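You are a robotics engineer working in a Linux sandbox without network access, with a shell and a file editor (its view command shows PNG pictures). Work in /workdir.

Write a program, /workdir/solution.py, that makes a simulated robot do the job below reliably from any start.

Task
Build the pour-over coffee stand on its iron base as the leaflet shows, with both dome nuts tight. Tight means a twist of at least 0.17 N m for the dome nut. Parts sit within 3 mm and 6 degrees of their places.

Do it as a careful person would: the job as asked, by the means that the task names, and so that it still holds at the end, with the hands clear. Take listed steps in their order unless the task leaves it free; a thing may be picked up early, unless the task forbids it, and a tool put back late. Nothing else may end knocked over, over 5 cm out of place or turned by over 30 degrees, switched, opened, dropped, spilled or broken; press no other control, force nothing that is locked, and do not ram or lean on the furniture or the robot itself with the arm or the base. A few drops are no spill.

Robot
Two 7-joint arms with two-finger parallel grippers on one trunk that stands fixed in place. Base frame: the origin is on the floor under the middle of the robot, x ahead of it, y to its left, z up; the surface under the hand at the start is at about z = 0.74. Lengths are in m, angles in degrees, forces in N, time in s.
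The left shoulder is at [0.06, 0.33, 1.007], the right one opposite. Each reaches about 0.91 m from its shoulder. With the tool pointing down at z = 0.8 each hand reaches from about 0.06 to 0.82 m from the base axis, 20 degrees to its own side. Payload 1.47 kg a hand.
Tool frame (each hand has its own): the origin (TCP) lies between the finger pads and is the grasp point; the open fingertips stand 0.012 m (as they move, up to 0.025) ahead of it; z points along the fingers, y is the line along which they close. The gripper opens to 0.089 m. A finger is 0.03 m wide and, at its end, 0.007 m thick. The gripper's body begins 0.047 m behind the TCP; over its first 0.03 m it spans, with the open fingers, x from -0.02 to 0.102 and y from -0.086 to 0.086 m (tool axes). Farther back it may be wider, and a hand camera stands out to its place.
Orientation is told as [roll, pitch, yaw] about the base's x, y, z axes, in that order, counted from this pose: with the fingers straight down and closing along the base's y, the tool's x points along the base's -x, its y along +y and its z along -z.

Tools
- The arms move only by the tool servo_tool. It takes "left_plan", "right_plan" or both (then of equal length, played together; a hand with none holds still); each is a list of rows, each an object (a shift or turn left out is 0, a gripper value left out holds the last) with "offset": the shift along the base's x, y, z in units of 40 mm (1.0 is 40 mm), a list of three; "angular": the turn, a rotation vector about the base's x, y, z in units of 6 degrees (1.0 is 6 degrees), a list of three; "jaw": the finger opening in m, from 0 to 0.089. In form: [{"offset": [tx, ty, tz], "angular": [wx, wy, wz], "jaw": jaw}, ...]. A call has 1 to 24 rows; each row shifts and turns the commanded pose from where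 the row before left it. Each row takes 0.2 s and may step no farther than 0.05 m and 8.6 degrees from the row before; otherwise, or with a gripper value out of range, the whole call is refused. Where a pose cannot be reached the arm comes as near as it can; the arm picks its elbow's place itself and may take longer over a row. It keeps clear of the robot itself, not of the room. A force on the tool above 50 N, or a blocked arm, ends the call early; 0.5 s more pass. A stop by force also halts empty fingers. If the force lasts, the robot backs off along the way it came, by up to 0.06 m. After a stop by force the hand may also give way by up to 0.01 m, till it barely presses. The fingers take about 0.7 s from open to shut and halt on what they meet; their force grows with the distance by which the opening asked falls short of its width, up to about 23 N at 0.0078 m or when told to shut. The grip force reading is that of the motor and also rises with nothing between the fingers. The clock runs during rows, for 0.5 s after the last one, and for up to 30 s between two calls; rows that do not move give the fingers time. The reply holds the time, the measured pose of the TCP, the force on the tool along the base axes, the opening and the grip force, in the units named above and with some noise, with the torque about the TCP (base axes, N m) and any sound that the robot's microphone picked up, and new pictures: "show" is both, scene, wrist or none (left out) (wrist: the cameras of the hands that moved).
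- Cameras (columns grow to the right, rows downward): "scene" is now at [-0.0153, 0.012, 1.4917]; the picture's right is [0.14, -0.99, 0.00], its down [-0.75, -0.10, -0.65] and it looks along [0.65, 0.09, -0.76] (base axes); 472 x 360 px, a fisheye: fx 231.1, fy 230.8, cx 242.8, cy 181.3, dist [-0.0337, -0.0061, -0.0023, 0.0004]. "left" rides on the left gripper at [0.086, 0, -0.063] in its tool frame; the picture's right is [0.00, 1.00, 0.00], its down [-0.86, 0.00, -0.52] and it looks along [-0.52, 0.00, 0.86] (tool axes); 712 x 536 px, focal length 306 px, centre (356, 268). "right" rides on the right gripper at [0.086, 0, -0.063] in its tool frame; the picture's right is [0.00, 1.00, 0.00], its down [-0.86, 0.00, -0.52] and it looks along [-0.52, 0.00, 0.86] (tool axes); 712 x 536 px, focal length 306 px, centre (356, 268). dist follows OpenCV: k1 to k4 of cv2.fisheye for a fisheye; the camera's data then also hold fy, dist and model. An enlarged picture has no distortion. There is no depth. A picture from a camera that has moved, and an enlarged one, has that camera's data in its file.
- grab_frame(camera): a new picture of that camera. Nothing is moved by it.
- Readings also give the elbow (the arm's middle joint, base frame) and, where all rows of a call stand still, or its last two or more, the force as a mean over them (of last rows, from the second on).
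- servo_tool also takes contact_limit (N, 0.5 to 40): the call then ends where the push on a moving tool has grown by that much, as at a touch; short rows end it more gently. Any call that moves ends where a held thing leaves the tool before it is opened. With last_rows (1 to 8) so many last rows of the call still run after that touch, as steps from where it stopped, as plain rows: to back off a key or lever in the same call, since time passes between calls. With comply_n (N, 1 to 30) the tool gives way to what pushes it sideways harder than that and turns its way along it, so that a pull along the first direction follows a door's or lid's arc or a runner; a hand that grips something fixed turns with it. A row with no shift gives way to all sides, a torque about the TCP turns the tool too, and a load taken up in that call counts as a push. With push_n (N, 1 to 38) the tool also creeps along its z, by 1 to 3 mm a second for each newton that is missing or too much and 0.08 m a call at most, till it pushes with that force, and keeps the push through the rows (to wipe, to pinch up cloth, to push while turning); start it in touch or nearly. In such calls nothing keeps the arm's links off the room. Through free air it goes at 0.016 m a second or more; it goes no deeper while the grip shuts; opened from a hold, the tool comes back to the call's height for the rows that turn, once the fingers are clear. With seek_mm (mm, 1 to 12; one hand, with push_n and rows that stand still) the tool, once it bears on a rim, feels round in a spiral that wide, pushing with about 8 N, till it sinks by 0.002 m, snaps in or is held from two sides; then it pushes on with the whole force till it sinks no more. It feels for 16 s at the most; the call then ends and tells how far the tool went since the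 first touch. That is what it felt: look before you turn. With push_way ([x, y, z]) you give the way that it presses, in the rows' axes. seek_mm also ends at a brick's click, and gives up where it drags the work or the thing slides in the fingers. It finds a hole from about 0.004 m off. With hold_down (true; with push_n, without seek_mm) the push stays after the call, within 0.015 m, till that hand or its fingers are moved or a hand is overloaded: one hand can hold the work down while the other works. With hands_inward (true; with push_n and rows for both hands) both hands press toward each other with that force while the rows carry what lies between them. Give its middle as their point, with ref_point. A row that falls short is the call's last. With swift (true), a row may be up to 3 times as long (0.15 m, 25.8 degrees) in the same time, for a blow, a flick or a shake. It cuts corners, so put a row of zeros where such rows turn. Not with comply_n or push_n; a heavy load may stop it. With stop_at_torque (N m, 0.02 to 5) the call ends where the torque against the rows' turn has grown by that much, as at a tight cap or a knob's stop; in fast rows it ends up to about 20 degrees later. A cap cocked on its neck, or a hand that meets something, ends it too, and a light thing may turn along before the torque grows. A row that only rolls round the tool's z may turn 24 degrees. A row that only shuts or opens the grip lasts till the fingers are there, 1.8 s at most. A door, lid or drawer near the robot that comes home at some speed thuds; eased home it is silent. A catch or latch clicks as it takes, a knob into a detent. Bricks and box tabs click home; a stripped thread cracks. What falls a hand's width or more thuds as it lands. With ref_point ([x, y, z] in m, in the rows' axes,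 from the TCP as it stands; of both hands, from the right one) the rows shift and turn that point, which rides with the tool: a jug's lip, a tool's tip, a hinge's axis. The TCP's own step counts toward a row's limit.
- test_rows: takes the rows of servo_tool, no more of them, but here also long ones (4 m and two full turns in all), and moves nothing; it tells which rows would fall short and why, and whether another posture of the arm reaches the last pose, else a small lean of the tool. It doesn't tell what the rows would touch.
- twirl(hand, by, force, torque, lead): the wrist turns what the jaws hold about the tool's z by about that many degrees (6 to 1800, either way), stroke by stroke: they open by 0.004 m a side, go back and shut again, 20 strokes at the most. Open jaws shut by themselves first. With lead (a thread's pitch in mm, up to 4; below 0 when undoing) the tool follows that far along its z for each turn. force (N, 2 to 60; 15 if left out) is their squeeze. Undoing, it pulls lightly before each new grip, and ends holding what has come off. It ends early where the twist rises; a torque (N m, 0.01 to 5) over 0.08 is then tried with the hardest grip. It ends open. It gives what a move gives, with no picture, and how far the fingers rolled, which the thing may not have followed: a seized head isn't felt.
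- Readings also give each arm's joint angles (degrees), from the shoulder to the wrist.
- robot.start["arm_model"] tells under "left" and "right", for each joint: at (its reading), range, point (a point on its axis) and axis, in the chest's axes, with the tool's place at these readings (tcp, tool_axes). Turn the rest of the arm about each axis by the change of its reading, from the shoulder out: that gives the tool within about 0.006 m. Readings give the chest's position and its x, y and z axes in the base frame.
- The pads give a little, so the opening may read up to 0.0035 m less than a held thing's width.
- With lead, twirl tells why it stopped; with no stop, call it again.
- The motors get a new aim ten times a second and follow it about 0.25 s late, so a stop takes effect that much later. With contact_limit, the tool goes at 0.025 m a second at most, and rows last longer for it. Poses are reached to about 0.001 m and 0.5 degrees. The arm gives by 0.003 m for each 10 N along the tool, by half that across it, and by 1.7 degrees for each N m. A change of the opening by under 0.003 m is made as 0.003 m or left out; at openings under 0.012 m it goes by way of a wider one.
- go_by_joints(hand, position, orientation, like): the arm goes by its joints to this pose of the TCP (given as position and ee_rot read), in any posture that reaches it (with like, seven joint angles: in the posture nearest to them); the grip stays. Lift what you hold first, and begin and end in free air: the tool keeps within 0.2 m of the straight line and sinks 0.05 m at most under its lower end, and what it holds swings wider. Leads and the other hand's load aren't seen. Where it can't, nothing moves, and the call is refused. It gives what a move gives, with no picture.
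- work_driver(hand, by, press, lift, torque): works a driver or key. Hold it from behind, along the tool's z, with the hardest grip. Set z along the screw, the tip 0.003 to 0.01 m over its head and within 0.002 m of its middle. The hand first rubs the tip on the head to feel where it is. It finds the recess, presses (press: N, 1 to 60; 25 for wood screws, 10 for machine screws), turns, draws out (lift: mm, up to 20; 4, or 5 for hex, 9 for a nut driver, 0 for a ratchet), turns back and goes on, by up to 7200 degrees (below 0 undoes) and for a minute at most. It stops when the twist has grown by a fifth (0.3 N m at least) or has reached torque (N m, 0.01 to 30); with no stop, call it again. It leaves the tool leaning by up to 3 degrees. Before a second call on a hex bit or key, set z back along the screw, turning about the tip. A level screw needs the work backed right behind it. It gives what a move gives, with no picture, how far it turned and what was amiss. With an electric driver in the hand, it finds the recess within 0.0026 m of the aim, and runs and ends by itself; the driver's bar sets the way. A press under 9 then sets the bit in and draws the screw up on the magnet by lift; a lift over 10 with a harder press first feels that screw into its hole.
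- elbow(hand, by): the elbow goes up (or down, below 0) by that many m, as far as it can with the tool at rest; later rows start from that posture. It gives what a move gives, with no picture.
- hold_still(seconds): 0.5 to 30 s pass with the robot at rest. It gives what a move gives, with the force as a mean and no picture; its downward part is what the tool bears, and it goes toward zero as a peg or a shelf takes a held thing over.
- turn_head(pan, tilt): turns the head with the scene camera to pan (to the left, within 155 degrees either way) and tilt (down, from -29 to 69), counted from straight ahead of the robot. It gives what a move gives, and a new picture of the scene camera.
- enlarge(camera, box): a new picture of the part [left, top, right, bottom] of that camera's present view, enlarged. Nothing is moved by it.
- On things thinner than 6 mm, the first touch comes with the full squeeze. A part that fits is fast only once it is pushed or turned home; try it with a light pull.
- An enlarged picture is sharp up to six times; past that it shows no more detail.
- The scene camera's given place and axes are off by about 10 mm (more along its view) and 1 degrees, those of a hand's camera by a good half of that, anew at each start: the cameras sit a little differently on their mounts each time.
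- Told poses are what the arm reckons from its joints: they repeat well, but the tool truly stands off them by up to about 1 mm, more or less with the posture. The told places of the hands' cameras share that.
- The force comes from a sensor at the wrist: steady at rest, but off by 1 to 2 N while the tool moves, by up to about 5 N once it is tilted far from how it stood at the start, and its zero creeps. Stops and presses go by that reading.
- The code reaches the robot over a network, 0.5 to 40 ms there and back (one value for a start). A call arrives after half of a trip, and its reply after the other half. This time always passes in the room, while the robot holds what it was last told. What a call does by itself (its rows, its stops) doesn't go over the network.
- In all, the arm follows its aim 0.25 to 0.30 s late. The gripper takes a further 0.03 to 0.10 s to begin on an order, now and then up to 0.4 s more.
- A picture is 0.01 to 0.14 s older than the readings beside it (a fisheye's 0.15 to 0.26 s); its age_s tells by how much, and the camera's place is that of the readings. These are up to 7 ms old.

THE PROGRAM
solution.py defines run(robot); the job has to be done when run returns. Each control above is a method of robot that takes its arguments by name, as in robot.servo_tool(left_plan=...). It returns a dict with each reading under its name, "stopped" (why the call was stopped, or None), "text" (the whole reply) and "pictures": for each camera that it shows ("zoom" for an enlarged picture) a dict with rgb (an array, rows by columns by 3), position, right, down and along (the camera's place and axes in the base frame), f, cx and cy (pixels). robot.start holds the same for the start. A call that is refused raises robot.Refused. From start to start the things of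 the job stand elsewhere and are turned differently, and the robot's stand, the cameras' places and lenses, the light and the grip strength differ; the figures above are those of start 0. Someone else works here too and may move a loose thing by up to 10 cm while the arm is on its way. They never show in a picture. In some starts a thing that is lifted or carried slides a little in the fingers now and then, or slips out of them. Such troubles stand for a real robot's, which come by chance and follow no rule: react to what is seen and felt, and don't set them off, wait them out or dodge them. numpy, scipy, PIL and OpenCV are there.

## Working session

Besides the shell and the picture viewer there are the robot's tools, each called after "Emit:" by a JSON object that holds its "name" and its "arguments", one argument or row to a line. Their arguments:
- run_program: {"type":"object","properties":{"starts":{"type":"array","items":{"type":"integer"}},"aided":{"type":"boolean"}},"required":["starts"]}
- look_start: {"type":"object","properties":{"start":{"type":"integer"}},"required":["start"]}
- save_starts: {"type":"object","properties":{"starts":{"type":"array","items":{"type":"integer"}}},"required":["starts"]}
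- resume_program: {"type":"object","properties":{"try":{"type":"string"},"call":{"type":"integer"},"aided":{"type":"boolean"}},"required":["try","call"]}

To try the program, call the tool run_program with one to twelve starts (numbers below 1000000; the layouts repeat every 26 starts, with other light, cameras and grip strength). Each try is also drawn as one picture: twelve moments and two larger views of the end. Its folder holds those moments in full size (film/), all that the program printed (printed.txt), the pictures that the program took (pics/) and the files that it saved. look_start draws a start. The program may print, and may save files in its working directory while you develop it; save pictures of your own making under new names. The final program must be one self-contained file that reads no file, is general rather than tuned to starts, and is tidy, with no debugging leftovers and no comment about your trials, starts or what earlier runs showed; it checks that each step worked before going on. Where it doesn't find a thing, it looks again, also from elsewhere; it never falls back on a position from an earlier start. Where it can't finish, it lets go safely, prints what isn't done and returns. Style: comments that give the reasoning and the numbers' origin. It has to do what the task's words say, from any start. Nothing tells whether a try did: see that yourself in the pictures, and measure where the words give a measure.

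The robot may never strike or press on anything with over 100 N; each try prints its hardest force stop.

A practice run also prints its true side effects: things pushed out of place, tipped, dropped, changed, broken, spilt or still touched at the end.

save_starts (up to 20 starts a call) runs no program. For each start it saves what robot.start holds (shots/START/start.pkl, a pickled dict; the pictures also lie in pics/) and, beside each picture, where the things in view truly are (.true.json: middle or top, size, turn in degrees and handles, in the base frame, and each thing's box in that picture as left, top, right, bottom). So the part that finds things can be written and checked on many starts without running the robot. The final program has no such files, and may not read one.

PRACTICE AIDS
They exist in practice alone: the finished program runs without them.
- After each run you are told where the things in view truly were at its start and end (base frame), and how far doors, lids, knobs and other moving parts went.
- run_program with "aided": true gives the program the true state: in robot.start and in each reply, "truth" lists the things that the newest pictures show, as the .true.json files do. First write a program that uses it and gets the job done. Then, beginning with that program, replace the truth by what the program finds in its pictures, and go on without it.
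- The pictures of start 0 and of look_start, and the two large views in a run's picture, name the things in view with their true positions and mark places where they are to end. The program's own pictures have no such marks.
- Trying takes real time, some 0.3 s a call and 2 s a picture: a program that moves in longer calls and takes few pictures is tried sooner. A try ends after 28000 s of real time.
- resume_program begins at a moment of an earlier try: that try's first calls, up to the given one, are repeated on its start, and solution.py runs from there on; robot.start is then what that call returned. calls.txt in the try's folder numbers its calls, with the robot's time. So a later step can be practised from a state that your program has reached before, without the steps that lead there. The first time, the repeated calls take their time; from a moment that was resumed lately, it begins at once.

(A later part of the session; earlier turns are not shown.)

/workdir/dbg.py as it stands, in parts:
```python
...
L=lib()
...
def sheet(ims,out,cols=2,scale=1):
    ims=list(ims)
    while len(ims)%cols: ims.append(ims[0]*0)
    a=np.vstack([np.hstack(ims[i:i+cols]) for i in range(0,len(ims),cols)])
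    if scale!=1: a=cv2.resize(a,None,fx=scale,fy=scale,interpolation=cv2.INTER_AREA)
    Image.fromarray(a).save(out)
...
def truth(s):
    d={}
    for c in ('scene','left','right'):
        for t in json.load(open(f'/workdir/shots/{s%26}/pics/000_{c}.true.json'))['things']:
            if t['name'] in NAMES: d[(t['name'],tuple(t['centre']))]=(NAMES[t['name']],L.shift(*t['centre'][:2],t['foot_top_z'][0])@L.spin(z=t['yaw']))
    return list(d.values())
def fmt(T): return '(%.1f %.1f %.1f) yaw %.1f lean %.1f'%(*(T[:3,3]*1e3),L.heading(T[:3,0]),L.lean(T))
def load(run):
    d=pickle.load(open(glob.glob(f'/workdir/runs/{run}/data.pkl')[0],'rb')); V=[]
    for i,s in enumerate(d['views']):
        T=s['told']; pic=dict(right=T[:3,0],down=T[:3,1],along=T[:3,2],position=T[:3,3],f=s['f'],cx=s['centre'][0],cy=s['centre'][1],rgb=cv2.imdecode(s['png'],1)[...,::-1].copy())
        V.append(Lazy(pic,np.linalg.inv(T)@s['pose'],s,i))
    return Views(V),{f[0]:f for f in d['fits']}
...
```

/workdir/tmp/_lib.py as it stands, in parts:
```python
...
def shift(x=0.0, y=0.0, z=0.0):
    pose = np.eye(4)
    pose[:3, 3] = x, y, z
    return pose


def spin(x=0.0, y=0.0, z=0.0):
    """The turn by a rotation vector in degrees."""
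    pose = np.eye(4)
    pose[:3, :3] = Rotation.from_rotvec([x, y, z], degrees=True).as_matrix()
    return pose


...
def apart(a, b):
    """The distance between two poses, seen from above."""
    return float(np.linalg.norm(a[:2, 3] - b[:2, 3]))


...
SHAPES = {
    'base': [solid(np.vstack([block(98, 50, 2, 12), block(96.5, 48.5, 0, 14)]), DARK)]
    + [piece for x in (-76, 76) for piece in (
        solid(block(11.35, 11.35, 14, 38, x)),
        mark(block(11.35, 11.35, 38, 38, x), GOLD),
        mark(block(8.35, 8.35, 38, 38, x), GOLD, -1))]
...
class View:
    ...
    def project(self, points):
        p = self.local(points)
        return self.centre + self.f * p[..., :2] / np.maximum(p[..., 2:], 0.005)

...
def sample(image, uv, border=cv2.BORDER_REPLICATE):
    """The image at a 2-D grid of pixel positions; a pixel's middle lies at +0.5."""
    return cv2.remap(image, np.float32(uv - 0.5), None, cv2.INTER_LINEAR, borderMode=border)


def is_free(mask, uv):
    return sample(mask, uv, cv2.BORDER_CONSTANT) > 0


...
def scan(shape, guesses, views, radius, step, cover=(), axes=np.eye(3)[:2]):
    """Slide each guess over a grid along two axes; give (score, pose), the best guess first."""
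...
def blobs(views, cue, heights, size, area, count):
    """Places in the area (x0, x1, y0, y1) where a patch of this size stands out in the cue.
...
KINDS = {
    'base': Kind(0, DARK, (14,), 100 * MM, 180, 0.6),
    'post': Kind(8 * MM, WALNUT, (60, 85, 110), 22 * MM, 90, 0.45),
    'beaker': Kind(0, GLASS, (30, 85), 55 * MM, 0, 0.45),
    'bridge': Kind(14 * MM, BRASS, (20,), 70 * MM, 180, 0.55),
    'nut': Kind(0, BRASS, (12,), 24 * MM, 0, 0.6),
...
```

```bash
cd /workdir && cat src/c_vision.py
```

```text
# ---------------------------------------------------------------- seeing

class View:
    """A picture with its camera. mount is the correction to the told camera (see calibrate)."""

    def __init__(self, picture, mount=None, tool=None, opening=None):
        axes = np.column_stack([picture['right'], picture['down'], picture['along']])
        self.told = shift(*picture['position'])
        self.told[:3, :3] = Rotation.from_matrix(axes).as_matrix()
        self.f, self.centre = picture['f'], np.array([picture['cx'], picture['cy']])
        self.rgb, self.tool, self.opening = picture['rgb'], tool, opening
        self.size = np.array(self.rgb.shape[1::-1])
        # The offset keeps the grain of near-black pixels from counting as large relative steps.
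        self.colour = cv2.GaussianBlur(self.rgb.astype(np.float32) + 12, (0, 0), 0.7)
        self.correct(np.eye(4) if mount is None else mount)

    def correct(self, mount):
        self.pose = self.told @ mount
        self.free = np.ones(self.rgb.shape[:2], np.uint8)
        if self.tool is not None:
            fingers = [apply(self.tool, b) for b in finger_blocks(self.opening)]
            self.free = self.without(fingers)

    def local(self, points):
        return (points - self.pose[:3, 3]) @ self.pose[:3, :3]

    def project(self, points):
        p = self.local(points)
        return self.centre + self.f * p[..., :2] / np.maximum(p[..., 2:], 0.005)

    def scale(self, points):
        """Pixels per metre at these points."""
        return self.f / np.maximum(self.local(points)[..., 2], 0.005)

    def hull(self, corners):
        """The corners on a convex piece's outline, in order, and their pixels."""
        uv = self.project(corners).astype(np.float32)
        order = cv2.convexHull(uv, returnPoints=False).ravel()
        return corners[order], uv[order]

    def without(self, bodies):
        """The mask of free pixels with these convex bodies, and 2 pixels round them, left out."""
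        hidden = np.zeros_like(self.free)
        for corners in bodies:
            if self.local(corners)[:, 2].max() > 0.02:
                cv2.fillConvexPoly(hidden, np.int32(self.hull(corners)[1]), 1)
        return self.free & (1 - cv2.dilate(hidden, np.ones((5, 5), np.uint8)))


def sample(image, uv, border=cv2.BORDER_REPLICATE):
    """The image at a 2-D grid of pixel positions; a pixel's middle lies at +0.5."""
    return cv2.remap(image, np.float32(uv - 0.5), None, cv2.INTER_LINEAR, borderMode=border)


def is_free(mask, uv):
    return sample(mask, uv, cv2.BORDER_CONSTANT) > 0


def outside(polygon, points):
    """How far 2-D points lie beyond the sides of a convex polygon; below 0 inside it."""
    out = (np.roll(polygon, -1, 0) - polygon)[:, ::-1] * [1, -1]
    out = out / (np.linalg.norm(out, axis=1, keepdims=True) + 1e-9)
    return (points @ out.T - (polygon * out).sum(1)).max(1)


Outline = namedtuple('Outline', 'points normals cues')


def outline(shape, pose, view, mask, spacing):
    """Points on the shape's visible outlines, with outward normals in the picture and cues."""
    hulls = [view.hull(apply(pose, piece.corners)) for piece in shape]
    found = []
    for piece, (corners, uv) in zip(shape, hulls):
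        if piece.cue is None or len(uv) < 3 or view.local(corners)[:, 2].min() < 0.02:
            continue
        sides, edges = np.roll(corners, -1, 0) - corners, np.roll(uv, -1, 0) - uv
        lengths = np.linalg.norm(edges, axis=1) + 1e-9
        ends = np.cumsum(lengths)
        at = np.arange(0.5, ends[-1] / spacing) * spacing
        k = np.searchsorted(ends, at)
        points = corners[k] + sides[k] * (1 - (ends[k] - at) / lengths[k])[:, None]
        normals = edges[k, ::-1] * [1, -1] / lengths[k, None]
        if not len(points):
            continue
        pixels = view.project(points)
        keep = is_free(mask, pixels[None])[0]
        for other, (_, rim) in zip(shape, hulls):
            if piece.solid and other.solid and other is not piece:
                keep &= outside(rim, pixels) > 1
        if piece.window is not None:
            keep &= outside(view.hull(apply(pose, piece.window))[1], pixels) < 0
        found.append((points[keep], normals[keep], np.tile(piece.cue, (keep.sum(), 1))))
    found = found or [(np.zeros((0, 3)), np.zeros((0, 2)), np.zeros((0, 3)))]
    return Outline(*map(np.vstack, zip(*found)))


EDGE = 0.08  # the least cue step that counts as an edge: above the grain and the wood's pattern


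def nearest_edges(view, line, span):
    """For each outline point: how many pixels out along its normal the best edge lies."""
    steps = np.arange(-14, 15) / 12
    uv = view.project(line.points)[:, None] + line.normals[:, None] * (span[:, None] * steps)[..., None]
    colour = sample(view.colour, uv)
    strength = np.einsum('nkc,nc->nk', colour[:, :-4] - colour[:, 4:], line.cues / colour.mean(1))
    # The step is taken over a third of the span; a short span sees only part of a soft edge.
    strength *= np.maximum(1, 6 / span)[:, None]
    peak = np.zeros(strength.shape, bool)
    peak[:, 1:-1] = (strength[:, 1:-1] >= strength[:, :-2]) & (strength[:, 1:-1] > strength[:, 2:])
    merit = np.sqrt(np.maximum(strength, 0)) * peak * (1 - 0.5 * steps[2:-2] ** 2)
    k, n = np.clip(merit.argmax(1), 1, 23), np.arange(len(span))
    before, best, after = strength[n, k - 1], strength[n, k], strength[n, k + 1]
    fraction = 0.5 * (after - before) / np.maximum(2 * best - before - after, 1e-6)
    return (k - 12 + np.clip(fraction, -1, 1)) / 12 * span, peak[n, k] & (best > EDGE)


Fit = namedtuple('Fit', 'pose support count')

# How far (mm) and by how much (degrees) a fit may leave its first guess, in the part's axes.
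ON_TABLE = (20, 20, 1, 0.01, 0.01, 10)
UPRIGHT = (20, 20, 20, 0.01, 0.01, 10)
LOOSE = (20, 20, 20, 10, 10, 10)


def fit(shape, guess, views, freedom=ON_TABLE, spans=(3, 2, 1.2, 0.7, 0.5), cover=()):
    """Move the shape till its outlines lie on the pictures' edges.

    Each round looks for edges within a span (mm) of the outlines and solves for the pose by
    reweighted least squares. support is the share of the visible points that end on an edge.
    cover lists convex bodies that may stand in front of the shape.
    """
    masks = [view.without(cover) for view in views]
    prior = np.diag(1 / (np.array(freedom) * np.repeat([MM, math.radians(1)], 3)) ** 2)
    pose, support, count = guess, 0.0, 0
    for span in spans:
        rows = []
        for view, mask in zip(views, masks):
            spacing = np.clip(2 * MM * view.scale(pose[:3, 3]), 2.5, 6)
            line = outline(shape, pose, view, mask, spacing)
            if not len(line.points):
                continue
            scale = view.scale(line.points)
            reach = np.maximum(span * MM * scale, 2.0)
            offset, seen = nearest_edges(view, line, reach)
            # The normal's direction in space: moving a point along it moves its pixel outward.
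            p = view.local(line.points)
            way = np.c_[line.normals, -(line.normals * p[:, :2]).sum(1) / p[:, 2]] * scale[:, None]
            way = way @ view.pose[:3, :3].T @ pose[:3, :3]
            lever = np.cross(apply(inverse(pose), line.points), way)
            rows.append((np.c_[way, lever], offset, seen, reach, np.hypot(0.7, 0.2 * MM * scale)))
        if not rows:
            return Fit(pose, 0.0, 0)
        slope, offset, seen, reach, noise = map(np.concatenate, zip(*rows))
        gone = inverse(guess) @ pose
        gone = np.r_[gone[:3, 3], Rotation.from_matrix(gone[:3, :3]).as_rotvec()]
        step = np.zeros(6)
        for width in (0.8, 0.5, 0.3, 0.2, 0.2):
            miss = (offset - slope @ step) / np.maximum(width * reach, noise)
            # Neighbouring points share their errors, so ten of them count as one.
            weight = seen / (1 + miss ** 2) ** 2 / noise ** 2 / 10
            step = np.linalg.solve(slope.T * weight @ slope + prior,
                                   slope.T * weight @ offset - prior @ gone)
        pose = pose @ shift(*step[:3]) @ spin(*np.degrees(step[3:]))
        support, count = np.mean(seen & (abs(offset - slope @ step) < 1.5 * noise)), len(seen)
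    return Fit(pose, float(support), count)


def scan(shape, guesses, views, radius, step, cover=(), axes=np.eye(3)[:2]):
    """Slide each guess over a grid along two axes; give (score, pose), the best guess first."""
    line = np.arange(-radius, radius + step / 2, step)
    grid = np.array(list(itertools.product(line, line))) @ axes
    totals = np.zeros((len(guesses), 2, len(grid)))
    for view in views:
        gap = max(1.0, step * view.scale(guesses[0][:3, 3]))
        if gap > 40:
            continue
        image = np.log(cv2.GaussianBlur(view.colour, (0, 0), 0.4 * gap))
        mask, everywhere = view.without(cover), np.ones_like(view.free)
        for total, guess in zip(totals, guesses):
            points, normals, cues = outline(shape, guess, view, everywhere, 3 * gap)
            if len(points):
                uv = view.project(points[:, None] + grid)
                out = gap * normals[:, None]
                edge = np.einsum('nkc,nc->nk', sample(image, uv - out) - sample(image, uv + out), cues)
                free = is_free(mask, uv)
                total += (np.clip(edge / (5 * EDGE), -1, 1) * free).sum(0), 0.8 * free.sum(0) + 0.2 * len(uv)
    scores = totals[:, 0] / (totals[:, 1] + 1e-9)
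    best = [(s.max(), shift(*grid[s.argmax()]) @ guess) for s, guess in zip(scores, guesses)]
    return sorted(best, key=lambda pair: -pair[0])


def blobs(views, cue, heights, size, area, count):
    """Places in the area (x0, x1, y0, y1) where a patch of this size stands out in the cue.

    The views are laid onto level planes at the given heights. They agree only about things that
    really are at those heights, so their median drops what merely lines up in one picture.
    """
    cell = 3 * MM
    x, y = np.meshgrid(np.arange(area[0], area[1], cell), np.arange(area[2], area[3], cell), indexing='ij')
    layers = []
    for view, z in itertools.product(views, heights):
        uv = view.project(np.dstack([x, y, np.full(x.shape, z)]))
        layer = np.log(sample(view.colour, uv)) @ cue
        layers.append(np.ma.array(layer, mask=~is_free(view.free, uv)))
    plane = np.ma.median(np.ma.stack(layers), axis=0)
    plane = plane.filled(np.ma.median(plane) if plane.count() else 0)
    contrast = (ndimage.gaussian_filter(plane, 0.25 * size / cell)
                - ndimage.gaussian_filter(plane, 0.8 * size / cell))
    peaks = np.flatnonzero(contrast == ndimage.maximum_filter(contrast, int(size / cell) | 1))
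    peaks = peaks[np.argsort(-contrast.flat[peaks])[:count]]
    return list(zip(x.flat[peaks], y.flat[peaks]))


def calibrate(views):
    """The camera's true place on its mount, from views of the same things from several sides.

    Two rays to one feature meet only if the mount is right. Returns the correction, or None if
    too few features agree.
    """
    sift, features = cv2.SIFT_create(2000, contrastThreshold=0.015), []
    for view in views:
        keys, words = sift.detectAndCompute(cv2.cvtColor(view.rgb, cv2.COLOR_RGB2GRAY), view.free)
        if len(keys) > 10:
            # OpenCV's SIFT reports positions a quarter pixel short of this picture convention.
            uv = (np.array([key.pt for key in keys]) + 0.25 - view.centre) / view.f
            rays = np.c_[uv, np.ones(len(uv))]
            features.append((view.told, rays / np.linalg.norm(rays, axis=1, keepdims=True),
                             np.sqrt(words / words.sum(1, keepdims=True))))
    pairs = [(told_a, rays_a[best.queryIdx], told_b, rays_b[best.trainIdx])
             for (told_a, rays_a, words_a), (told_b, rays_b, words_b) in itertools.combinations(features, 2)
             for best, second in cv2.BFMatcher().knnMatch(words_a, words_b, k=2)
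             if best.distance < 0.75 * second.distance]
    if len(pairs) < 100:
        return None
    told_a, rays_a, told_b, rays_b = map(np.array, zip(*pairs))

    def mount(x):
        return shift(*x[:3] * MM) @ spin(*x[3:])

    def meet(x):
        """By how many pixels the rays of each pair miss, and how far away they pass."""
        a, b = told_a @ mount(x), told_b @ mount(x)
        u, v = np.einsum('nij,nj->ni', a[:, :3, :3], rays_a), np.einsum('nij,nj->ni', b[:, :3, :3], rays_b)
        base, across = b[:, :3, 3] - a[:, :3, 3], np.cross(u, v)
        sine = np.linalg.norm(across, axis=1) + 1e-9
        far = np.array([(np.cross(base, ray) * across).sum(1) / sine ** 2 for ray in (v, u)])
        return (base * across).sum(1) / sine / np.hypot(*far) * views[0].f, far

    x = np.zeros(6)
    for gate, soft in ((15, 3), (4, 0.5), (1.5, 0.3)):
        miss, far = meet(x)
        keep = (abs(miss) < gate) & (far.min(0) > 0.1) & (far.max(0) < 0.8)
        if keep.sum() < 80:
            return None
        x = least_squares(lambda x: meet(x)[0][keep], x, loss='cauchy', f_scale=soft).x
    return mount(x)
```

```bash
cd /workdir && cat src/d_arm.py src/e_find.py src/z_dev.py dbg.py tmp/t2.py tmp/e1.py
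```

```text
# ---------------------------------------------------------------- moving

FINGERS_DOWN = spin(x=180)  # with the camera on the far side, the wrist is mid-way in its range


def hand(x, y, z, yaw=0.0, tilt=0.0, roll=0.0):
    """A tool pose. The camera stands off toward yaw; tilt swings the fingers that way too."""
    return shift(x, y, z) @ spin(z=yaw) @ spin(y=-tilt) @ spin(x=roll) @ FINGERS_DOWN


class Dropped(Trouble):
    """The part has left the fingers."""


class Arm:
    """One arm with its gripper and camera."""

    def __init__(self, robot, side):
        self.robot, self.side = robot, side
        self.sign = 1 if side == 'left' else -1
        self.shoulder = np.array([0.06, 0.33 * self.sign, 1.007])
        self.mount = np.eye(4)
        self.table = 0.74  # the table's height as this arm reckons it; refined in the survey
        self.read(robot.start)
        # Rows count from the last commanded pose, which the arm misses by up to 0.7 mm.
        self.aim = self.pose

    def read(self, reply):
        self.reply = reply
        self.pose = shift(*reply[f'{self.side}_position'])
        turn = Rotation.from_euler('xyz', reply[f'{self.side}_ee_rot'], degrees=True)
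        self.pose[:3, :3] = turn.as_matrix() @ np.diag([-1, 1, -1])
        self.opening = reply[f'{self.side}_grip_width']
        self.force = np.array(reply[f'{self.side}_ft_force'])

    def spare_reach(self, pose):
        """By how much the wrist is nearer than a stretched arm and farther than a folded one.

        From the arm model: the links span 0.649 m at most, and the wrist's middle lies 0.247 m
        behind the TCP and 0.076 m off the tool's axis, on the side toward the shoulder.
        """
        way = apply(inverse(pose), self.shoulder) + [0, 0, 0.247]
        span = math.hypot(math.hypot(way[0], way[1]) - 0.076, way[2])
        return min(0.649 - span, span - 0.17)

    def bearing(self, pose):
        return heading(pose[:3, 3] - self.shoulder)

    def line(self, goal, count, start=None):
        """Poses from start to goal, turning the way round that spares the wrist's range."""
        start = self.aim if start is None else start
        yaw = wrap(heading(goal[:3, 0]) - heading(start[:3, 0]))
        if abs(yaw) > 45:
            now = self.sign * self.reply[f'{self.side}_joint angles'][6]
            then = now + yaw - self.bearing(goal) + self.bearing(start)
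            yaw += wrap(then) - then
        rest, poses = turn_between(start, spin(z=-yaw) @ goal), []
        for t in np.arange(1, count + 1) / count:
            pose = spin(z=yaw * t) @ spin(*rest * t) @ start
            pose[:3, 3] = (1 - t) * start[:3, 3] + t * goal[:3, 3]
            poses.append(pose)
        return poses

    def servo(self, rows, **options):
        """Play rows, 24 to a call. Returns why a call was stopped, or None."""
        for first in range(0, len(rows), 24):
            self.read(self.robot.servo_tool(**{f'{self.side}_plan': rows[first:first + 24]}, **options))
            if self.reply['stopped']:
                self.aim = self.pose
                return self.reply['stopped']
        return None

    def follow(self, poses, step=0.03, rest=2, jaw=None, **options):
        """Go through the poses in rows of at most step (m) and 8 degrees, then let the arm settle."""
        rows = []
        for pose in poses:
            way, turn = pose[:3, 3] - self.aim[:3, 3], turn_between(self.aim, pose)
            count = max(1, math.ceil(np.linalg.norm(way) / step - 1e-6), math.ceil(np.linalg.norm(turn) / 8))
            rows += [{'offset': (way / count / 0.04).tolist(), 'angular': (turn / count / 6).tolist()}] * count
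            self.aim = pose
        rows += [{'offset': [0, 0, 0]}] * rest
        if jaw is not None:
            rows[0] = {**rows[0], 'jaw': jaw}
        return self.servo(rows, **options)

    def go(self, *poses, **options):
        """A move through free air, which has to arrive."""
        stopped = self.follow(poses, **options)
        short = np.linalg.norm(self.pose[:3, 3] - poses[-1][:3, 3])
        if stopped or short > 3 * MM or np.linalg.norm(turn_between(self.pose, poses[-1])) > 2:
            self.aim = self.pose
            raise Trouble(f'the {self.side} arm ended {short / MM:.0f} mm from its aim ({stopped})')

    def rise(self, height, **options):
        self.go(shift(z=height) @ self.aim, **options)

    def feel(self, goal, step, limit=5):
        """Go to the goal, but stop at a touch. Returns whether there was one.

        The motors follow 0.25 s late, so the hand runs on for about one step after a touch.
        """
        return bool(self.follow([goal], step, rest=1, contact_limit=limit))

    def set_jaw(self, opening):
        self.servo([{'jaw': opening}, {'offset': [0, 0, 0]}])

    def look(self, at=None, zoom=6):
        """A picture of the hand's camera; with points to look at, an enlargement of them."""
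        if at is not None:
            uv, size = self.current().project(at), self.last.size
            low, high = uv.min(0) - 8, uv.max(0) + 8
            half = size / 2 * np.clip(((high - low) / size).max(), 1 / zoom, 1)
            middle = np.clip((low + high) / 2, half, size - half)
            box = np.r_[middle - half, middle + half].round().astype(int).tolist()
            picture = self.robot.enlarge(camera=self.side, box=box)['pictures']['zoom']
            return View(picture, self.mount, self.pose, self.opening)
        picture = self.robot.grab_frame(camera=self.side)['pictures'][self.side]
        self.last = View(picture, self.mount, self.pose, self.opening)
        return self.last

    def current(self):
        """The last whole picture's camera, carried along to where the hand now is."""
        view = copy.copy(self.last)
        view.pose = self.pose @ inverse(view.tool) @ view.pose
        return view


# ---------------------------------------------------------------- finding the parts

class Thing:
    """A part and where it was last seen."""

    def __init__(self, kind, pose):
        self.kind, self.shape, self.pose = kind, SHAPES[kind], pose

    def bodies(self, pose=None):
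        pose = self.pose if pose is None else pose
        return [apply(pose, piece.corners) for piece in self.shape if piece.solid]

    def corners(self):
        return np.vstack(self.bodies())


# For each kind: its foot's height over the table where it is laid out, the cue, heights (mm) and
# size of the patch that gives it away, the turn after which it looks the same, and the least
# support that a true sighting has.
Kind = namedtuple('Kind', 'foot cue heights size period support')
KINDS = {
    'base': Kind(0, DARK, (14,), 100 * MM, 180, 0.6),
    'post': Kind(8 * MM, WALNUT, (60, 85, 110), 22 * MM, 90, 0.45),
    'beaker': Kind(0, GLASS, (30, 85), 55 * MM, 0, 0.45),
    'bridge': Kind(14 * MM, BRASS, (20,), 70 * MM, 180, 0.55),
    'nut': Kind(0, BRASS, (12,), 24 * MM, 0, 0.6),
    'dripper': Kind(0, GREEN, (62,), 80 * MM, 0, 0.5),
    'filter': Kind(0, DARK, (60,), 80 * MM, 0, 0.5),
}
TABLE_AREA = (0.22, 0.86, -0.42, 0.45)  # as far as the hands reach


def candidates(kind, views, table, area=TABLE_AREA, cover=()):
    """All upright things of this kind that the views show in the area, the surest first."""
    facts, shape, found = KINDS[kind], SHAPES[kind], []
    yaws = np.arange(0, facts.period, 15 if kind == 'post' else 6) if facts.period else [0]
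    radius, step = (0.05, 4 * MM) if facts.period == 180 else (max(0.012, 0.3 * facts.size), 2 * MM)
    for x, y in blobs(views, facts.cue, table + MM * np.array(facts.heights), facts.size, area,
                      6 if facts.period == 180 else 12):
        guesses = [shift(x, y, table + facts.foot) @ spin(z=yaw) for yaw in yaws]
        near = [view for view in views if is_free(view.free, view.project(guesses[0][None, None, :3, 3]))]
        near = sorted(near, key=lambda view: apart(view.pose, guesses[0]))[:3]
        if near:
            _, pose = scan(shape, guesses, near, radius, step, cover)[0]
            found.append(fit(shape, pose, near, spans=(4, 3, 2, 1.2, 0.7, 0.5), cover=cover))
    distinct = []
    for seen in sorted(found, key=lambda seen: -seen.support):
        if seen.count > 25 and all(apart(seen.pose, other.pose) > 0.7 * facts.size for other in distinct):
            distinct.append(seen)
    return distinct


# Where the left hand looks from (x, y, z, yaw, tilt); the right one mirrors it. The turns about
# two axes make the camera's place on the hand measurable, and together the views cover the table.
SURVEY = ((0.52, 0.08, 1.00, -180, 0), (0.62, 0.22, 0.98, -180, 0), (0.62, 0.06, 0.98, -90, 0),
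          (0.62, 0.16, 0.98, 0, 0), (0.73, 0.02, 0.98, 0, 35), (0.72, 0.22, 0.98, 0, 35),
          (0.52, 0.14, 1.02, 0, 25))
PARK = (0.42, 0.40, 1.05, 0, 0)


def station(arm, place):
    x, y, z, yaw, tilt = place
    return hand(x, arm.sign * y, z, arm.sign * yaw, tilt)


def refine_mount(arm, views):
    """Shift the camera's place so that the finger pads appear where they are."""
    shape = [solid(corners, DARK) for corners in finger_blocks(arm.opening, ((14.3, 1.5, 1.2, 38),))]
    shape += [solid(corners) for corners in finger_blocks(arm.opening + 3 * MM, ((18, 30, -1, 90),))]
    offsets = []
    for view in views:
        bare = copy.copy(view)
        bare.free = np.ones_like(view.free)
        seen = fit(shape, view.tool, [bare], (2, 2, 2, 0.01, 0.01, 0.01), spans=(2, 1.2, 0.8))
        if seen.support > 0.5:
            offsets.append(view.pose[:3, :3].T @ (view.tool - seen.pose)[:3, 3])
    if len(offsets) >= 3:
        arm.mount = arm.mount @ shift(*np.median(offsets, axis=0))


def survey(arm):
    """Look the table over, and calibrate the hand's camera from the pictures."""
    views = []
    for place in SURVEY:
        arm.go(*arm.line(station(arm, place), 12), step=0.045, jaw=OPEN)
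        views.append(arm.look())
    arm.go(*arm.line(station(arm, PARK), 4), step=0.045)
    arm.mount = calibrate(views)
    if arm.mount is None:
        raise Trouble(f'the {arm.side} camera shows too little to be calibrated')
    for view in views:
        view.correct(arm.mount)
    refine_mount(arm, views)
    for view in views:
        view.correct(arm.mount)
    return views


# ================= DEV TAIL (not part of the program) =================
import sys,pickle,traceback,time as _time
_log=None; _n=[0]; _shots=[]; _truth={}
def D(*a): print(*a,file=_log); _log.flush()
def _fmt(T): return '(%.1f %.1f %.1f) yaw %.1f lean %.1f'%(*(T[:3,3]*1e3),heading(T[:3,0]),lean(T))
def _overlay(view,shape,T,cover=()):
    im=view.rgb.copy(); m=view.without(cover)
    im[cv2.morphologyEx(m,cv2.MORPH_GRADIENT,np.ones((2,2),np.uint8))>0]=(0,120,255)
    ln=outline(shape,T,view,m,6)
    if len(ln.points):
        sc=view.scale(ln.points); off,seen=nearest_edges(view,ln,np.maximum(0.0005*sc,2.))
        ok=seen&(abs(off)<1.5*np.hypot(0.7,0.0002*sc))
        for u,o in zip(view.project(ln.points),ok): cv2.circle(im,tuple(int(k) for k in (u-0.5)*8),8,(0,255,0) if o else (255,0,255),-1,cv2.LINE_AA,3)
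    return im
_fit=fit
def fit(shape,guess,views,*a,**k):
    r=_fit(shape,guess,views,*a,**k)
    who=sys._getframe(1).f_code.co_name
    if who not in('candidates','refine_mount','<listcomp>') and _log:
        name=next((n for n,s in SHAPES.items() if s is shape),'?'); _n[0]+=1
        D('  fit#%d %s/%s %s v%s sup %.2f n %d moved %s'%(_n[0],sys._getframe(2).f_code.co_name,who,name,[getattr(v,'id',-1) for v in views],r.support,r.count,np.round((r.pose-guess)[:3,3]*1e3,1)),_fmt(r.pose))
        _fits.append((_n[0],name,shape if name=='?' else None,guess,[getattr(v,'id',-1) for v in views],a,k,r.pose))
    return r
_fits=[]
_look=Arm.look
def _lk(self,*a,**k):
    v=_look(self,*a,**k); v.id=len(_shots); _shots.append((self.side,v)); return v
Arm.look=_lk
class _Spy:
    def __init__(s,r): s.r=r; s.start=r.start; s.Refused=r.Refused; s.n=0
    def __getattr__(s,name):
        def f(**k):
            r=getattr(s.r,name)(**k); s.n+=1
            for t in r.get('truth',[]) or []: _truth.setdefault(t['name'],t)
            if name in('grab_frame','enlarge'): return r
            side='left' if 'left_plan' in k or k.get('hand')=='left' else 'right'
            opt={a:b for a,b in k.items() if not a.endswith('_plan')}
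            if side+'_position' in r:
                known=('time:','left_','right_','chest','head pan','left joints allow','right joints allow')
                extra=[l for l in r['text'].split('\n') if not l.startswith(known)]
                fr=sys._getframe(1); names=[]
                while fr and len(names)<3:
                    if fr.f_code.co_name not in('servo','follow','go'): names.append(fr.f_code.co_name)
                    fr=fr.f_back
                D('%d t%.0f %s %s %s'%(s.n,r['time'],side[0].upper(),'<'.join(names[:2]),opt or ''),np.round(np.array(r[side+'_position'])*1e3,1).tolist(),'F',r[side+'_ft_force'],'T',r[side+'_ft_torque'],'jaw %.1f/%.0f'%(r[side+'_grip_width']*1e3,r[side+'_grip_force']),'q',[int(q) for q in r[side+'_joint angles']],'STOP '+str(r['stopped']) if r['stopped'] else '',extra or '')
            else: D(s.n,name,r['text'])
            return r
        return f
def _save():
    out=[]
    for side,v in _shots:
        out.append(dict(side=side,png=cv2.imencode('.jpg',v.rgb[...,::-1],[cv2.IMWRITE_JPEG_QUALITY,97,cv2.IMWRITE_JPEG_SAMPLING_FACTOR,cv2.IMWRITE_JPEG_SAMPLING_FACTOR_444])[1],told=v.told,pose=v.pose,f=v.f,centre=v.centre,tool=v.tool,opening=v.opening))
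    pickle.dump(dict(views=out,fits=[(n,name,None if sh is None else [tuple(p) for p in sh],g,ids,a,k,T) for n,name,sh,g,ids,a,k,T in _fits]),open('data.pkl','wb'))
_run=globals().get('run')
def run(robot):
    global _log
    _log=open('log.txt','w'); t=_time.time()
    try: (globals().get('dev') or _run)(_Spy(robot))
    except Exception: D(traceback.format_exc()); print('CRASH',traceback.format_exc()[-600:])
    D('real',_time.time()-t); _save()
import numpy as np,cv2,pickle,json,glob,sys
from PIL import Image
def lib(*parts):
    import types
    m=types.ModuleType('lib'); src=''.join(open(f).read() for f in sorted(glob.glob('/workdir/src/[a-y]_*.py')))
    open('/workdir/tmp/_lib.py','w').write(src); exec(compile(src,'/workdir/tmp/_lib.py','exec'),m.__dict__); return m
L=lib()
def overlay(view,items,cover=(),mask=True):
    im=view.rgb.copy()
    if mask:
        m=view.without(cover); e=cv2.morphologyEx(m,cv2.MORPH_GRADIENT,np.ones((2,2),np.uint8))>0; im[e]=(0,120,255)
    for shape,T in items:
        shape=L.SHAPES[shape] if isinstance(shape,str) else shape
        ln=L.outline(shape,T,view,view.without(cover),5)
        if not len(ln.points): continue
        sc=view.scale(ln.points); off,seen=L.nearest_edges(view,ln,np.maximum(0.0005*sc,2.))
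        ok=seen&(abs(off)<1.5*np.hypot(0.7,0.0002*sc))
        for u,o in zip(view.project(ln.points),ok): cv2.circle(im,tuple(((u-0.5)*8).astype(int)),7,(0,255,0) if o else (255,0,255),-1,cv2.LINE_AA,3)
    return im
def sheet(ims,out,cols=2,scale=1):
    ims=list(ims)
    while len(ims)%cols: ims.append(ims[0]*0)
    a=np.vstack([np.hstack(ims[i:i+cols]) for i in range(0,len(ims),cols)])
    if scale!=1: a=cv2.resize(a,None,fx=scale,fy=scale,interpolation=cv2.INTER_AREA)
    Image.fromarray(a).save(out)
def oldviews(run,start,hand):
    out=[]
    for p in pickle.load(open(f'runs/{run}_start{start}/shots.pkl','rb')):
        if p['hand']==hand:
            T=np.eye(4);T[:3,3],T[:3,:3]=p['pose']; out.append(L.View(p,None,T,p['jaw']))
    return out
NAMES={'iron stand base':'base','walnut post':'post','glass beaker':'beaker','brass bridge':'bridge','teal dripper':'dripper','mesh filter':'filter','dome nut':'nut'}
def truth(s):
    d={}
    for c in ('scene','left','right'):
        for t in json.load(open(f'/workdir/shots/{s%26}/pics/000_{c}.true.json'))['things']:
            if t['name'] in NAMES: d[(t['name'],tuple(t['centre']))]=(NAMES[t['name']],L.shift(*t['centre'][:2],t['foot_top_z'][0])@L.spin(z=t['yaw']))
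    return list(d.values())
def fmt(T): return '(%.1f %.1f %.1f) yaw %.1f lean %.1f'%(*(T[:3,3]*1e3),L.heading(T[:3,0]),L.lean(T))
def load(run):
    d=pickle.load(open(glob.glob(f'/workdir/runs/{run}/data.pkl')[0],'rb')); V=[]
    for i,s in enumerate(d['views']):
        T=s['told']; pic=dict(right=T[:3,0],down=T[:3,1],along=T[:3,2],position=T[:3,3],f=s['f'],cx=s['centre'][0],cy=s['centre'][1],rgb=cv2.imdecode(s['png'],1)[...,::-1].copy())
        V.append(Lazy(pic,np.linalg.inv(T)@s['pose'],s,i))
    return Views(V),{f[0]:f for f in d['fits']}
class Lazy:
    def __init__(s,pic,M,d,i): s.a=(pic,M,d,i); s.v=None
    def get(s):
        if s.v is None:
            pic,M,d,i=s.a; s.v=L.View(pic,M,d['tool'],d['opening']); s.v.side=d['side']; s.v.id=i
        return s.v
class Views:
    def __init__(s,V): s.V=V
    def __len__(s): return len(s.V)
    def __getitem__(s,i): return [v.get() for v in s.V[i]] if isinstance(i,slice) else s.V[i].get()
if __name__=='__main__':
    # dbg.py RUN scale cols items...   item: fN (fit N, all its views), fN:k (its k-th view) or vN (view)
    V,F=load(sys.argv[1]); ims=[]
    for it in sys.argv[4:]:
        if it[0]=='v': ims.append(V[int(it[1:])].rgb.copy()); cv2.putText(ims[-1],it,(5,20),0,0.7,(255,255,255),2)
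        else:
            n,name,sh,g,ids,a,k,T=F[int(it[1:].split(':')[0])]
            if ':' in it: ids=[ids[int(it.split(':')[1])]]
            for i in ids[:3]:
                ims.append(overlay(V[i],[(name if sh is None else [L.Piece(*p) for p in sh],T)],k.get('cover',()))); cv2.putText(ims[-1],it+' v%d'%i,(5,20),0,0.7,(255,255,255),2)
    sheet(ims,'/workdir/tmp/a.png',int(sys.argv[3]),float(sys.argv[2]))
import sys,time; sys.path.insert(0,'.')
from dbg import *
for s in map(int,sys.argv[1:]):
    V,F=load(f'006_start{s}'); V=V[:]; tr=truth(s); print('start',s)
    for kind in L.KINDS:
        t=time.time(); c=L.candidates(kind,V,0.74); out=[]
        for f in c[:4]:
            d=min(L.apart(f.pose,T) for n,T in tr if n==kind)
            out.append(('*%.1f:'%(d*1e3) if d<0.006 else '(%.2f %.2f)'%tuple(f.pose[:2,3]))+'%.2f'%f.support)
        print('  ',kind,' '.join(out),'%.1fs'%(time.time()-t))
def dev(robot):
    arms=[Arm(robot,s) for s in('left','right')]
    arms[1].go(shift(0,-0.2,0.03)@arms[1].aim,step=0.045)
    for arm in arms:
        survey(arm); D(arm.side,np.round(arm.mount[:3,3]*1e3,2))
    r=robot.enlarge(camera='scene',box=[60,40,412,300])
```

View /workdir/start0/pics/000_scene.png

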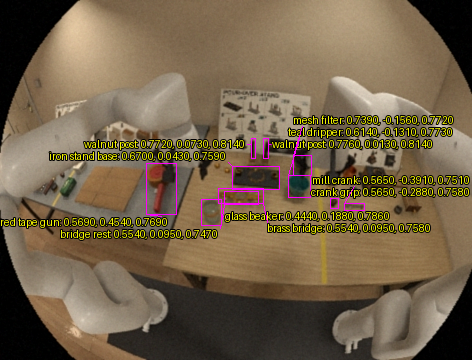

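```bash
cd /workdir && python3 dbg.py 006_start4 0.62 4 v0 v1 v2 v3 v4 v5 v6 v7 v8 v9 v10 v11 v12 v13 && ls runs | head -30
```

```text
001_start0
003_start0
004_start0
004_start1
004_start2
005_start0
006_start11
006_start3
006_start4
006_start5
006_start6
006_start7
006_start9
```

View /workdir/tmp/a.png

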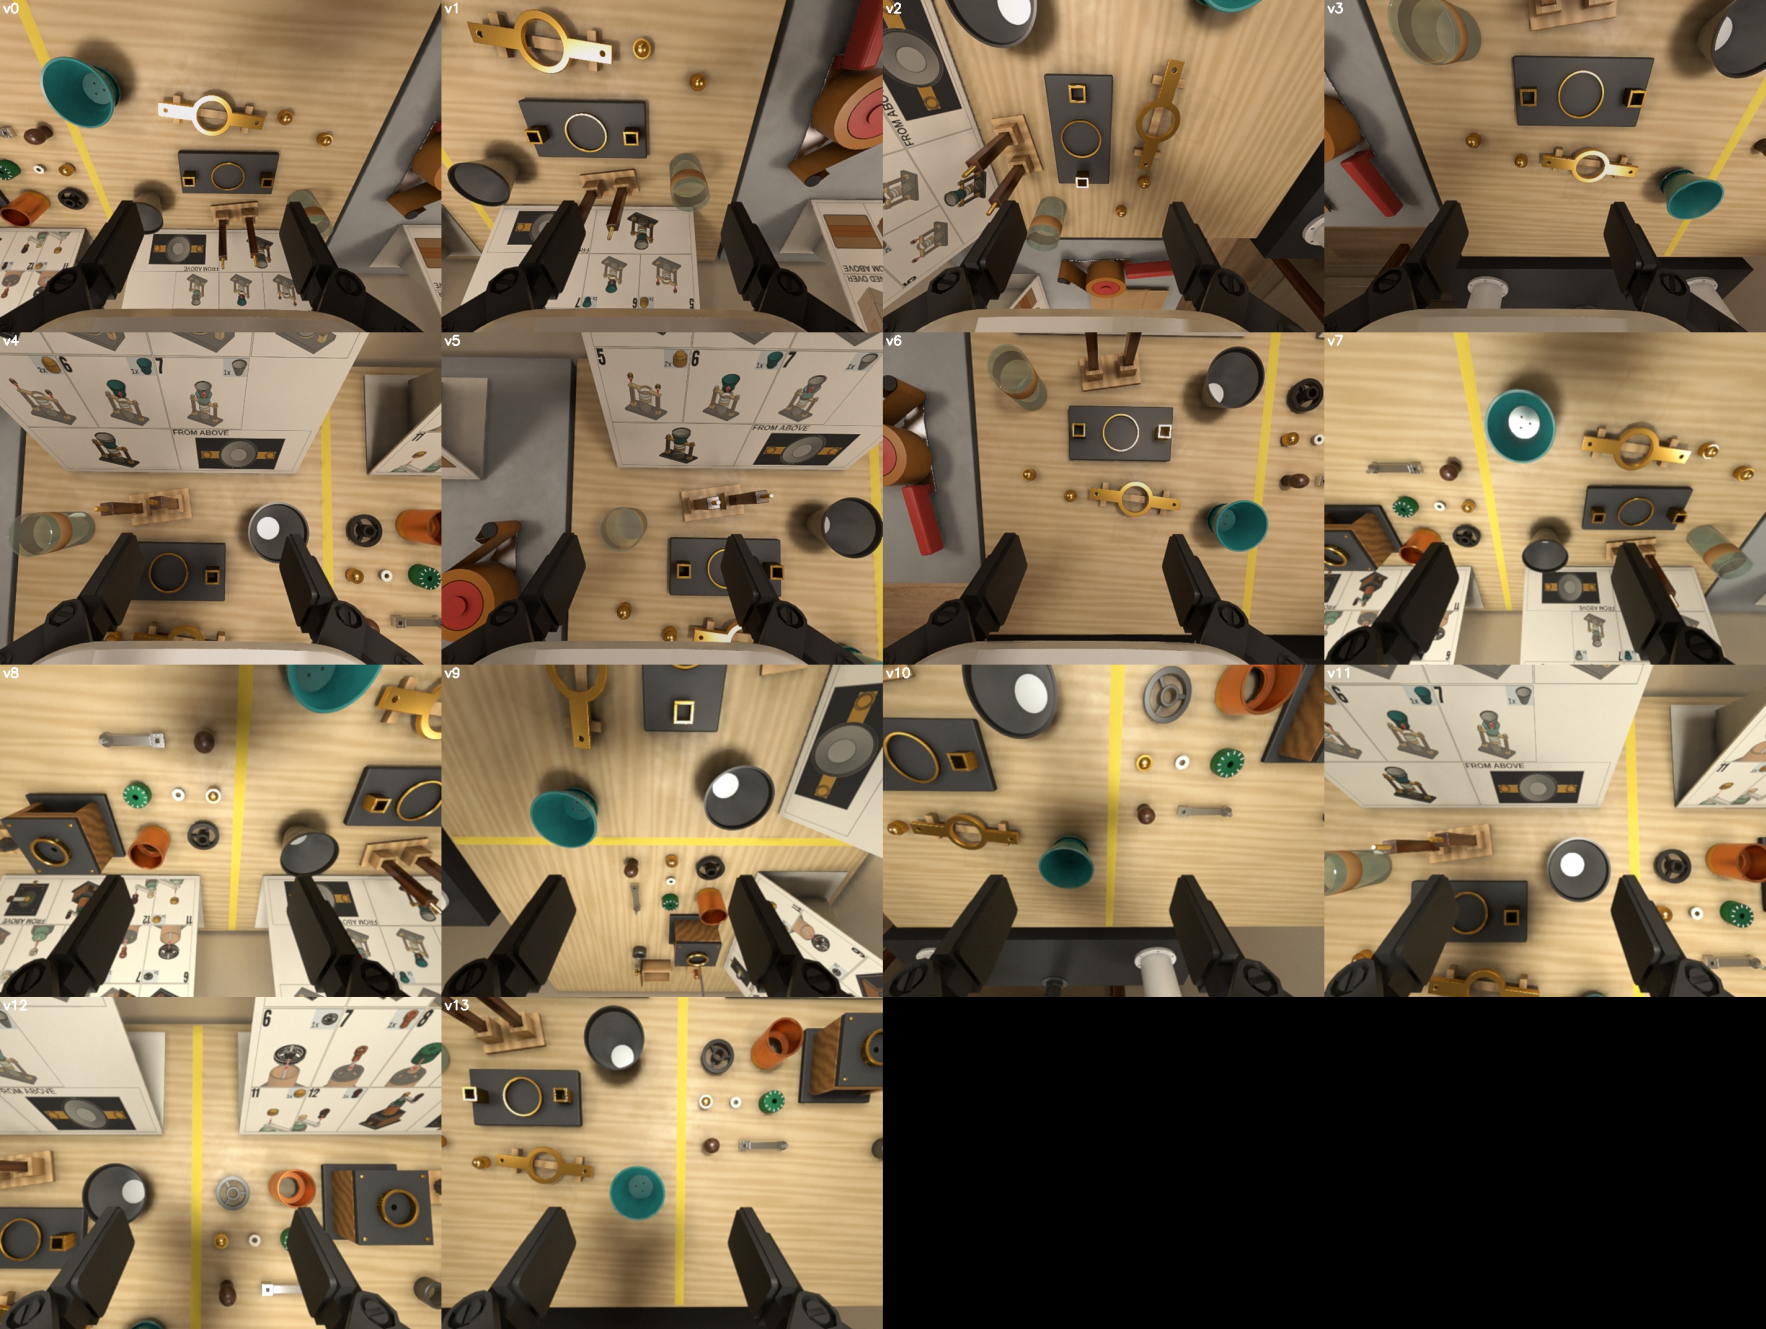

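```bash
cd /workdir && cat > tmp/t3.py <<'EOF'
import sys,time; sys.path.insert(0,'.')
from dbg import *
from scipy import ndimage
MM=1e-3
def ortho(V,z,area,cell=0.002):
    x,y=np.meshgrid(np.arange(area[0],area[1],cell),np.arange(area[2],area[3],cell),indexing='ij')
    ls=[]
    for v in V:
        uv=v.project(np.dstack([x,y,np.full(x.shape,z)]))
        c=np.log(L.sample(v.colour,uv)); fr=L.is_free(v.free,uv)
        c=c-np.median(c[fr],axis=0)
        ls.append(np.where(fr[...,None],c,np.nan))
    return np.nanmedian(ls,axis=0)[::-1,::-1]
ims=[]
for s in (4,6,9):
    V,F=load(f'006_start{s}'); V=V[:]
    for z in (0.745,0.81):
        o=ortho(V,z,(0.15,0.9,-0.5,0.55))
        ims.append(np.clip(np.nan_to_num(np.exp(o))*[190,165,120],0,255).astype(np.uint8))
sheet(ims,'tmp/a.png',2)
EOF
python3 tmp/t3.py 2>&1 | grep -v Warn
```

```text
  return np.nanmedian(ls,axis=0)[::-1,::-1]
```

View /workdir/tmp/a.png

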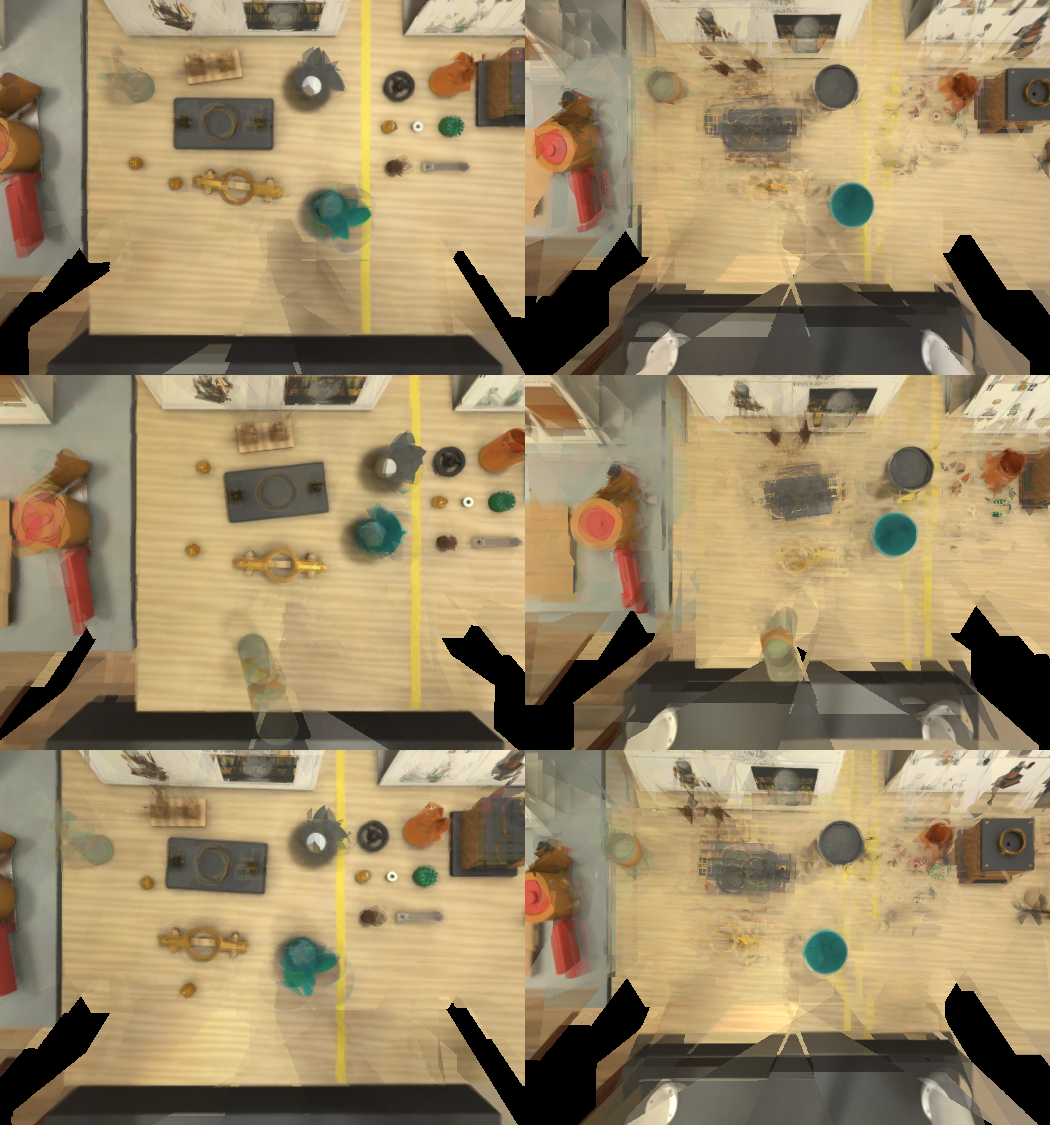

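```bash
cd /workdir && cat > tmp/t4.py <<'EOF'
import sys,time; sys.path.insert(0,'.')
from dbg import *
MM=1e-3
kind=sys.argv[1]
for s in map(int,sys.argv[2:]):
    V,F=load(f'006_start{s}'); V=V[:]; tr=[T for n,T in truth(s) if n==kind]; facts=L.KINDS[kind]
    seeds=L.blobs(V,facts.cue,0.74+MM*np.array(facts.heights),facts.size,(0.28,0.84,-0.3,0.4),12)
    for T in tr:
        d=[np.hypot(x-T[0,3],y-T[1,3]) for x,y in seeds]; k=int(np.argmin(d)); x,y=seeds[k]
        yaws=np.arange(0, facts.period, 15 if kind == 'post' else 6) if facts.period else [0]
        g=[L.shift(x,y,0.74+facts.foot)@L.spin(z=a) for a in yaws]
        near=[v for v in V if L.is_free(v.free,v.project(g[0][None,None,:3,3]))]
        near=sorted(near,key=lambda v:L.apart(v.pose,g[0]))[:3]
        radius, step = (0.05, 4 * MM) if facts.period == 180 else (max(0.012, 0.3 * facts.size), 2 * MM)
        r=L.scan(L.SHAPES[kind],g,near,radius,step)
        tsc=L.scan(L.SHAPES[kind],[T],near,step,step)[0][0]
        print(s,'seed',k,'off %.0f'%(d[k]*1e3),[v.id for v in near],'best %.2f'%r[0][0],fmt(r[0][1]),'true %.2f'%tsc,fmt(T))
EOF
python3 tmp/t4.py base 3 4 5 6 7 9 11; python3 tmp/t4.py beaker 3 4 5 6 7 9 11;  python3 tmp/t4.py post 9 11
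```

```text
3 seed 3 off 57 [2, 9, 10] best 0.35 (666.0 -7.0 740.0) yaw 90.0 lean 0.0 true 0.86 (665.0 0.0 740.0) yaw -90.0 lean 0.0
4 seed 3 off 50 [9, 2, 6] best 0.78 (651.0 101.0 740.0) yaw 90.0 lean 0.0 true 0.80 (651.0 101.0 740.0) yaw -90.0 lean 0.0
5 seed 1 off 55 [10, 13, 11] best 0.32 (665.0 -70.0 740.0) yaw 90.0 lean 0.0 true 0.79 (664.0 -65.0 740.0) yaw -87.0 lean 0.0
6 seed 2 off 56 [2, 11, 10] best 0.45 (664.0 -10.0 740.0) yaw 96.0 lean 0.0 true 0.84 (665.0 -4.0 740.0) yaw -84.0 lean 0.0
7 seed 1 off 59 [3, 6, 2] best 0.27 (660.0 35.0 740.0) yaw 96.0 lean 0.0 true 0.88 (663.0 22.0 740.0) yaw -86.0 lean 0.0
9 seed 2 off 45 [9, 3, 2] best 0.70 (667.0 115.0 740.0) yaw 84.0 lean 0.0 true 0.90 (667.0 114.0 740.0) yaw -94.0 lean 0.0
11 seed 2 off 60 [10, 13, 11] best 0.29 (658.0 -69.0 740.0) yaw 84.0 lean 0.0 true 0.74 (657.0 -51.0 740.0) yaw 86.0 lean 0.0
3 seed 7 off 6 [6, 1, 3] best 0.53 (576.5 194.5 740.0) yaw 0.0 lean 0.0 true 0.58 (578.0 195.0 740.0) yaw 95.0 lean 0.0
4 seed 11 off 12 [5, 3, 6] best 0.52 (725.5 269.5 740.0) yaw 0.0 lean 0.0 true 0.51 (724.0 270.0 740.0) yaw -31.0 lean 0.0
5 seed 10 off 2 [6, 2, 3] best 0.40 (597.5 91.5 740.0) yaw 0.0 lean 0.0 true 0.44 (597.0 92.0 740.0) yaw -122.0 lean 0.0
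6 seed 8 off 19 [0, 6, 9] best 0.25 (353.5 42.5 740.0) yaw 0.0 lean 0.0 true 0.50 (351.0 43.0 740.0) yaw 45.0 lean 0.0
7 seed 5 off 11 [1, 6, 0] best 0.55 (491.5 195.5 740.0) yaw 0.0 lean 0.0 true 0.61 (491.0 196.0 740.0) yaw -43.0 lean 0.0
9 seed 9 off 16 [5, 3, 1] best 0.35 (699.5 351.5 740.0) yaw 0.0 lean 0.0 true 0.37 (700.0 351.0 740.0) yaw -79.0 lean 0.0
11 seed 10 off 4 [3, 4, 5] best 0.51 (704.5 120.5 740.0) yaw 0.0 lean 0.0 true 0.51 (705.0 121.0 740.0) yaw 126.0 lean 0.0
9 seed 1 off 4 [5, 4, 6] best 0.58 (773.0 221.0 748.0) yaw 0.0 lean 0.0 true 0.60 (774.0 221.0 748.0) yaw -91.0 lean 0.0
9 seed 0 off 1 [5, 4, 11] best 0.60 (774.0 174.0 748.0) yaw 75.0 lean 0.0 true 0.58 (773.0 161.0 748.0) yaw -91.0 lean 0.0
11 seed 0 off 2 [4, 11, 9] best 0.70 (774.0 -2.0 748.0) yaw 0.0 lean 0.0 true 0.70 (773.0 -2.0 748.0) yaw -95.0 lean 0.0
11 seed 1 off 3 [11, 4, 10] best 0.48 (772.0 -48.0 748.0) yaw 75.0 lean 0.0 true 0.32 (768.0 -62.0 748.0) yaw -95.0 lean 0.0
```

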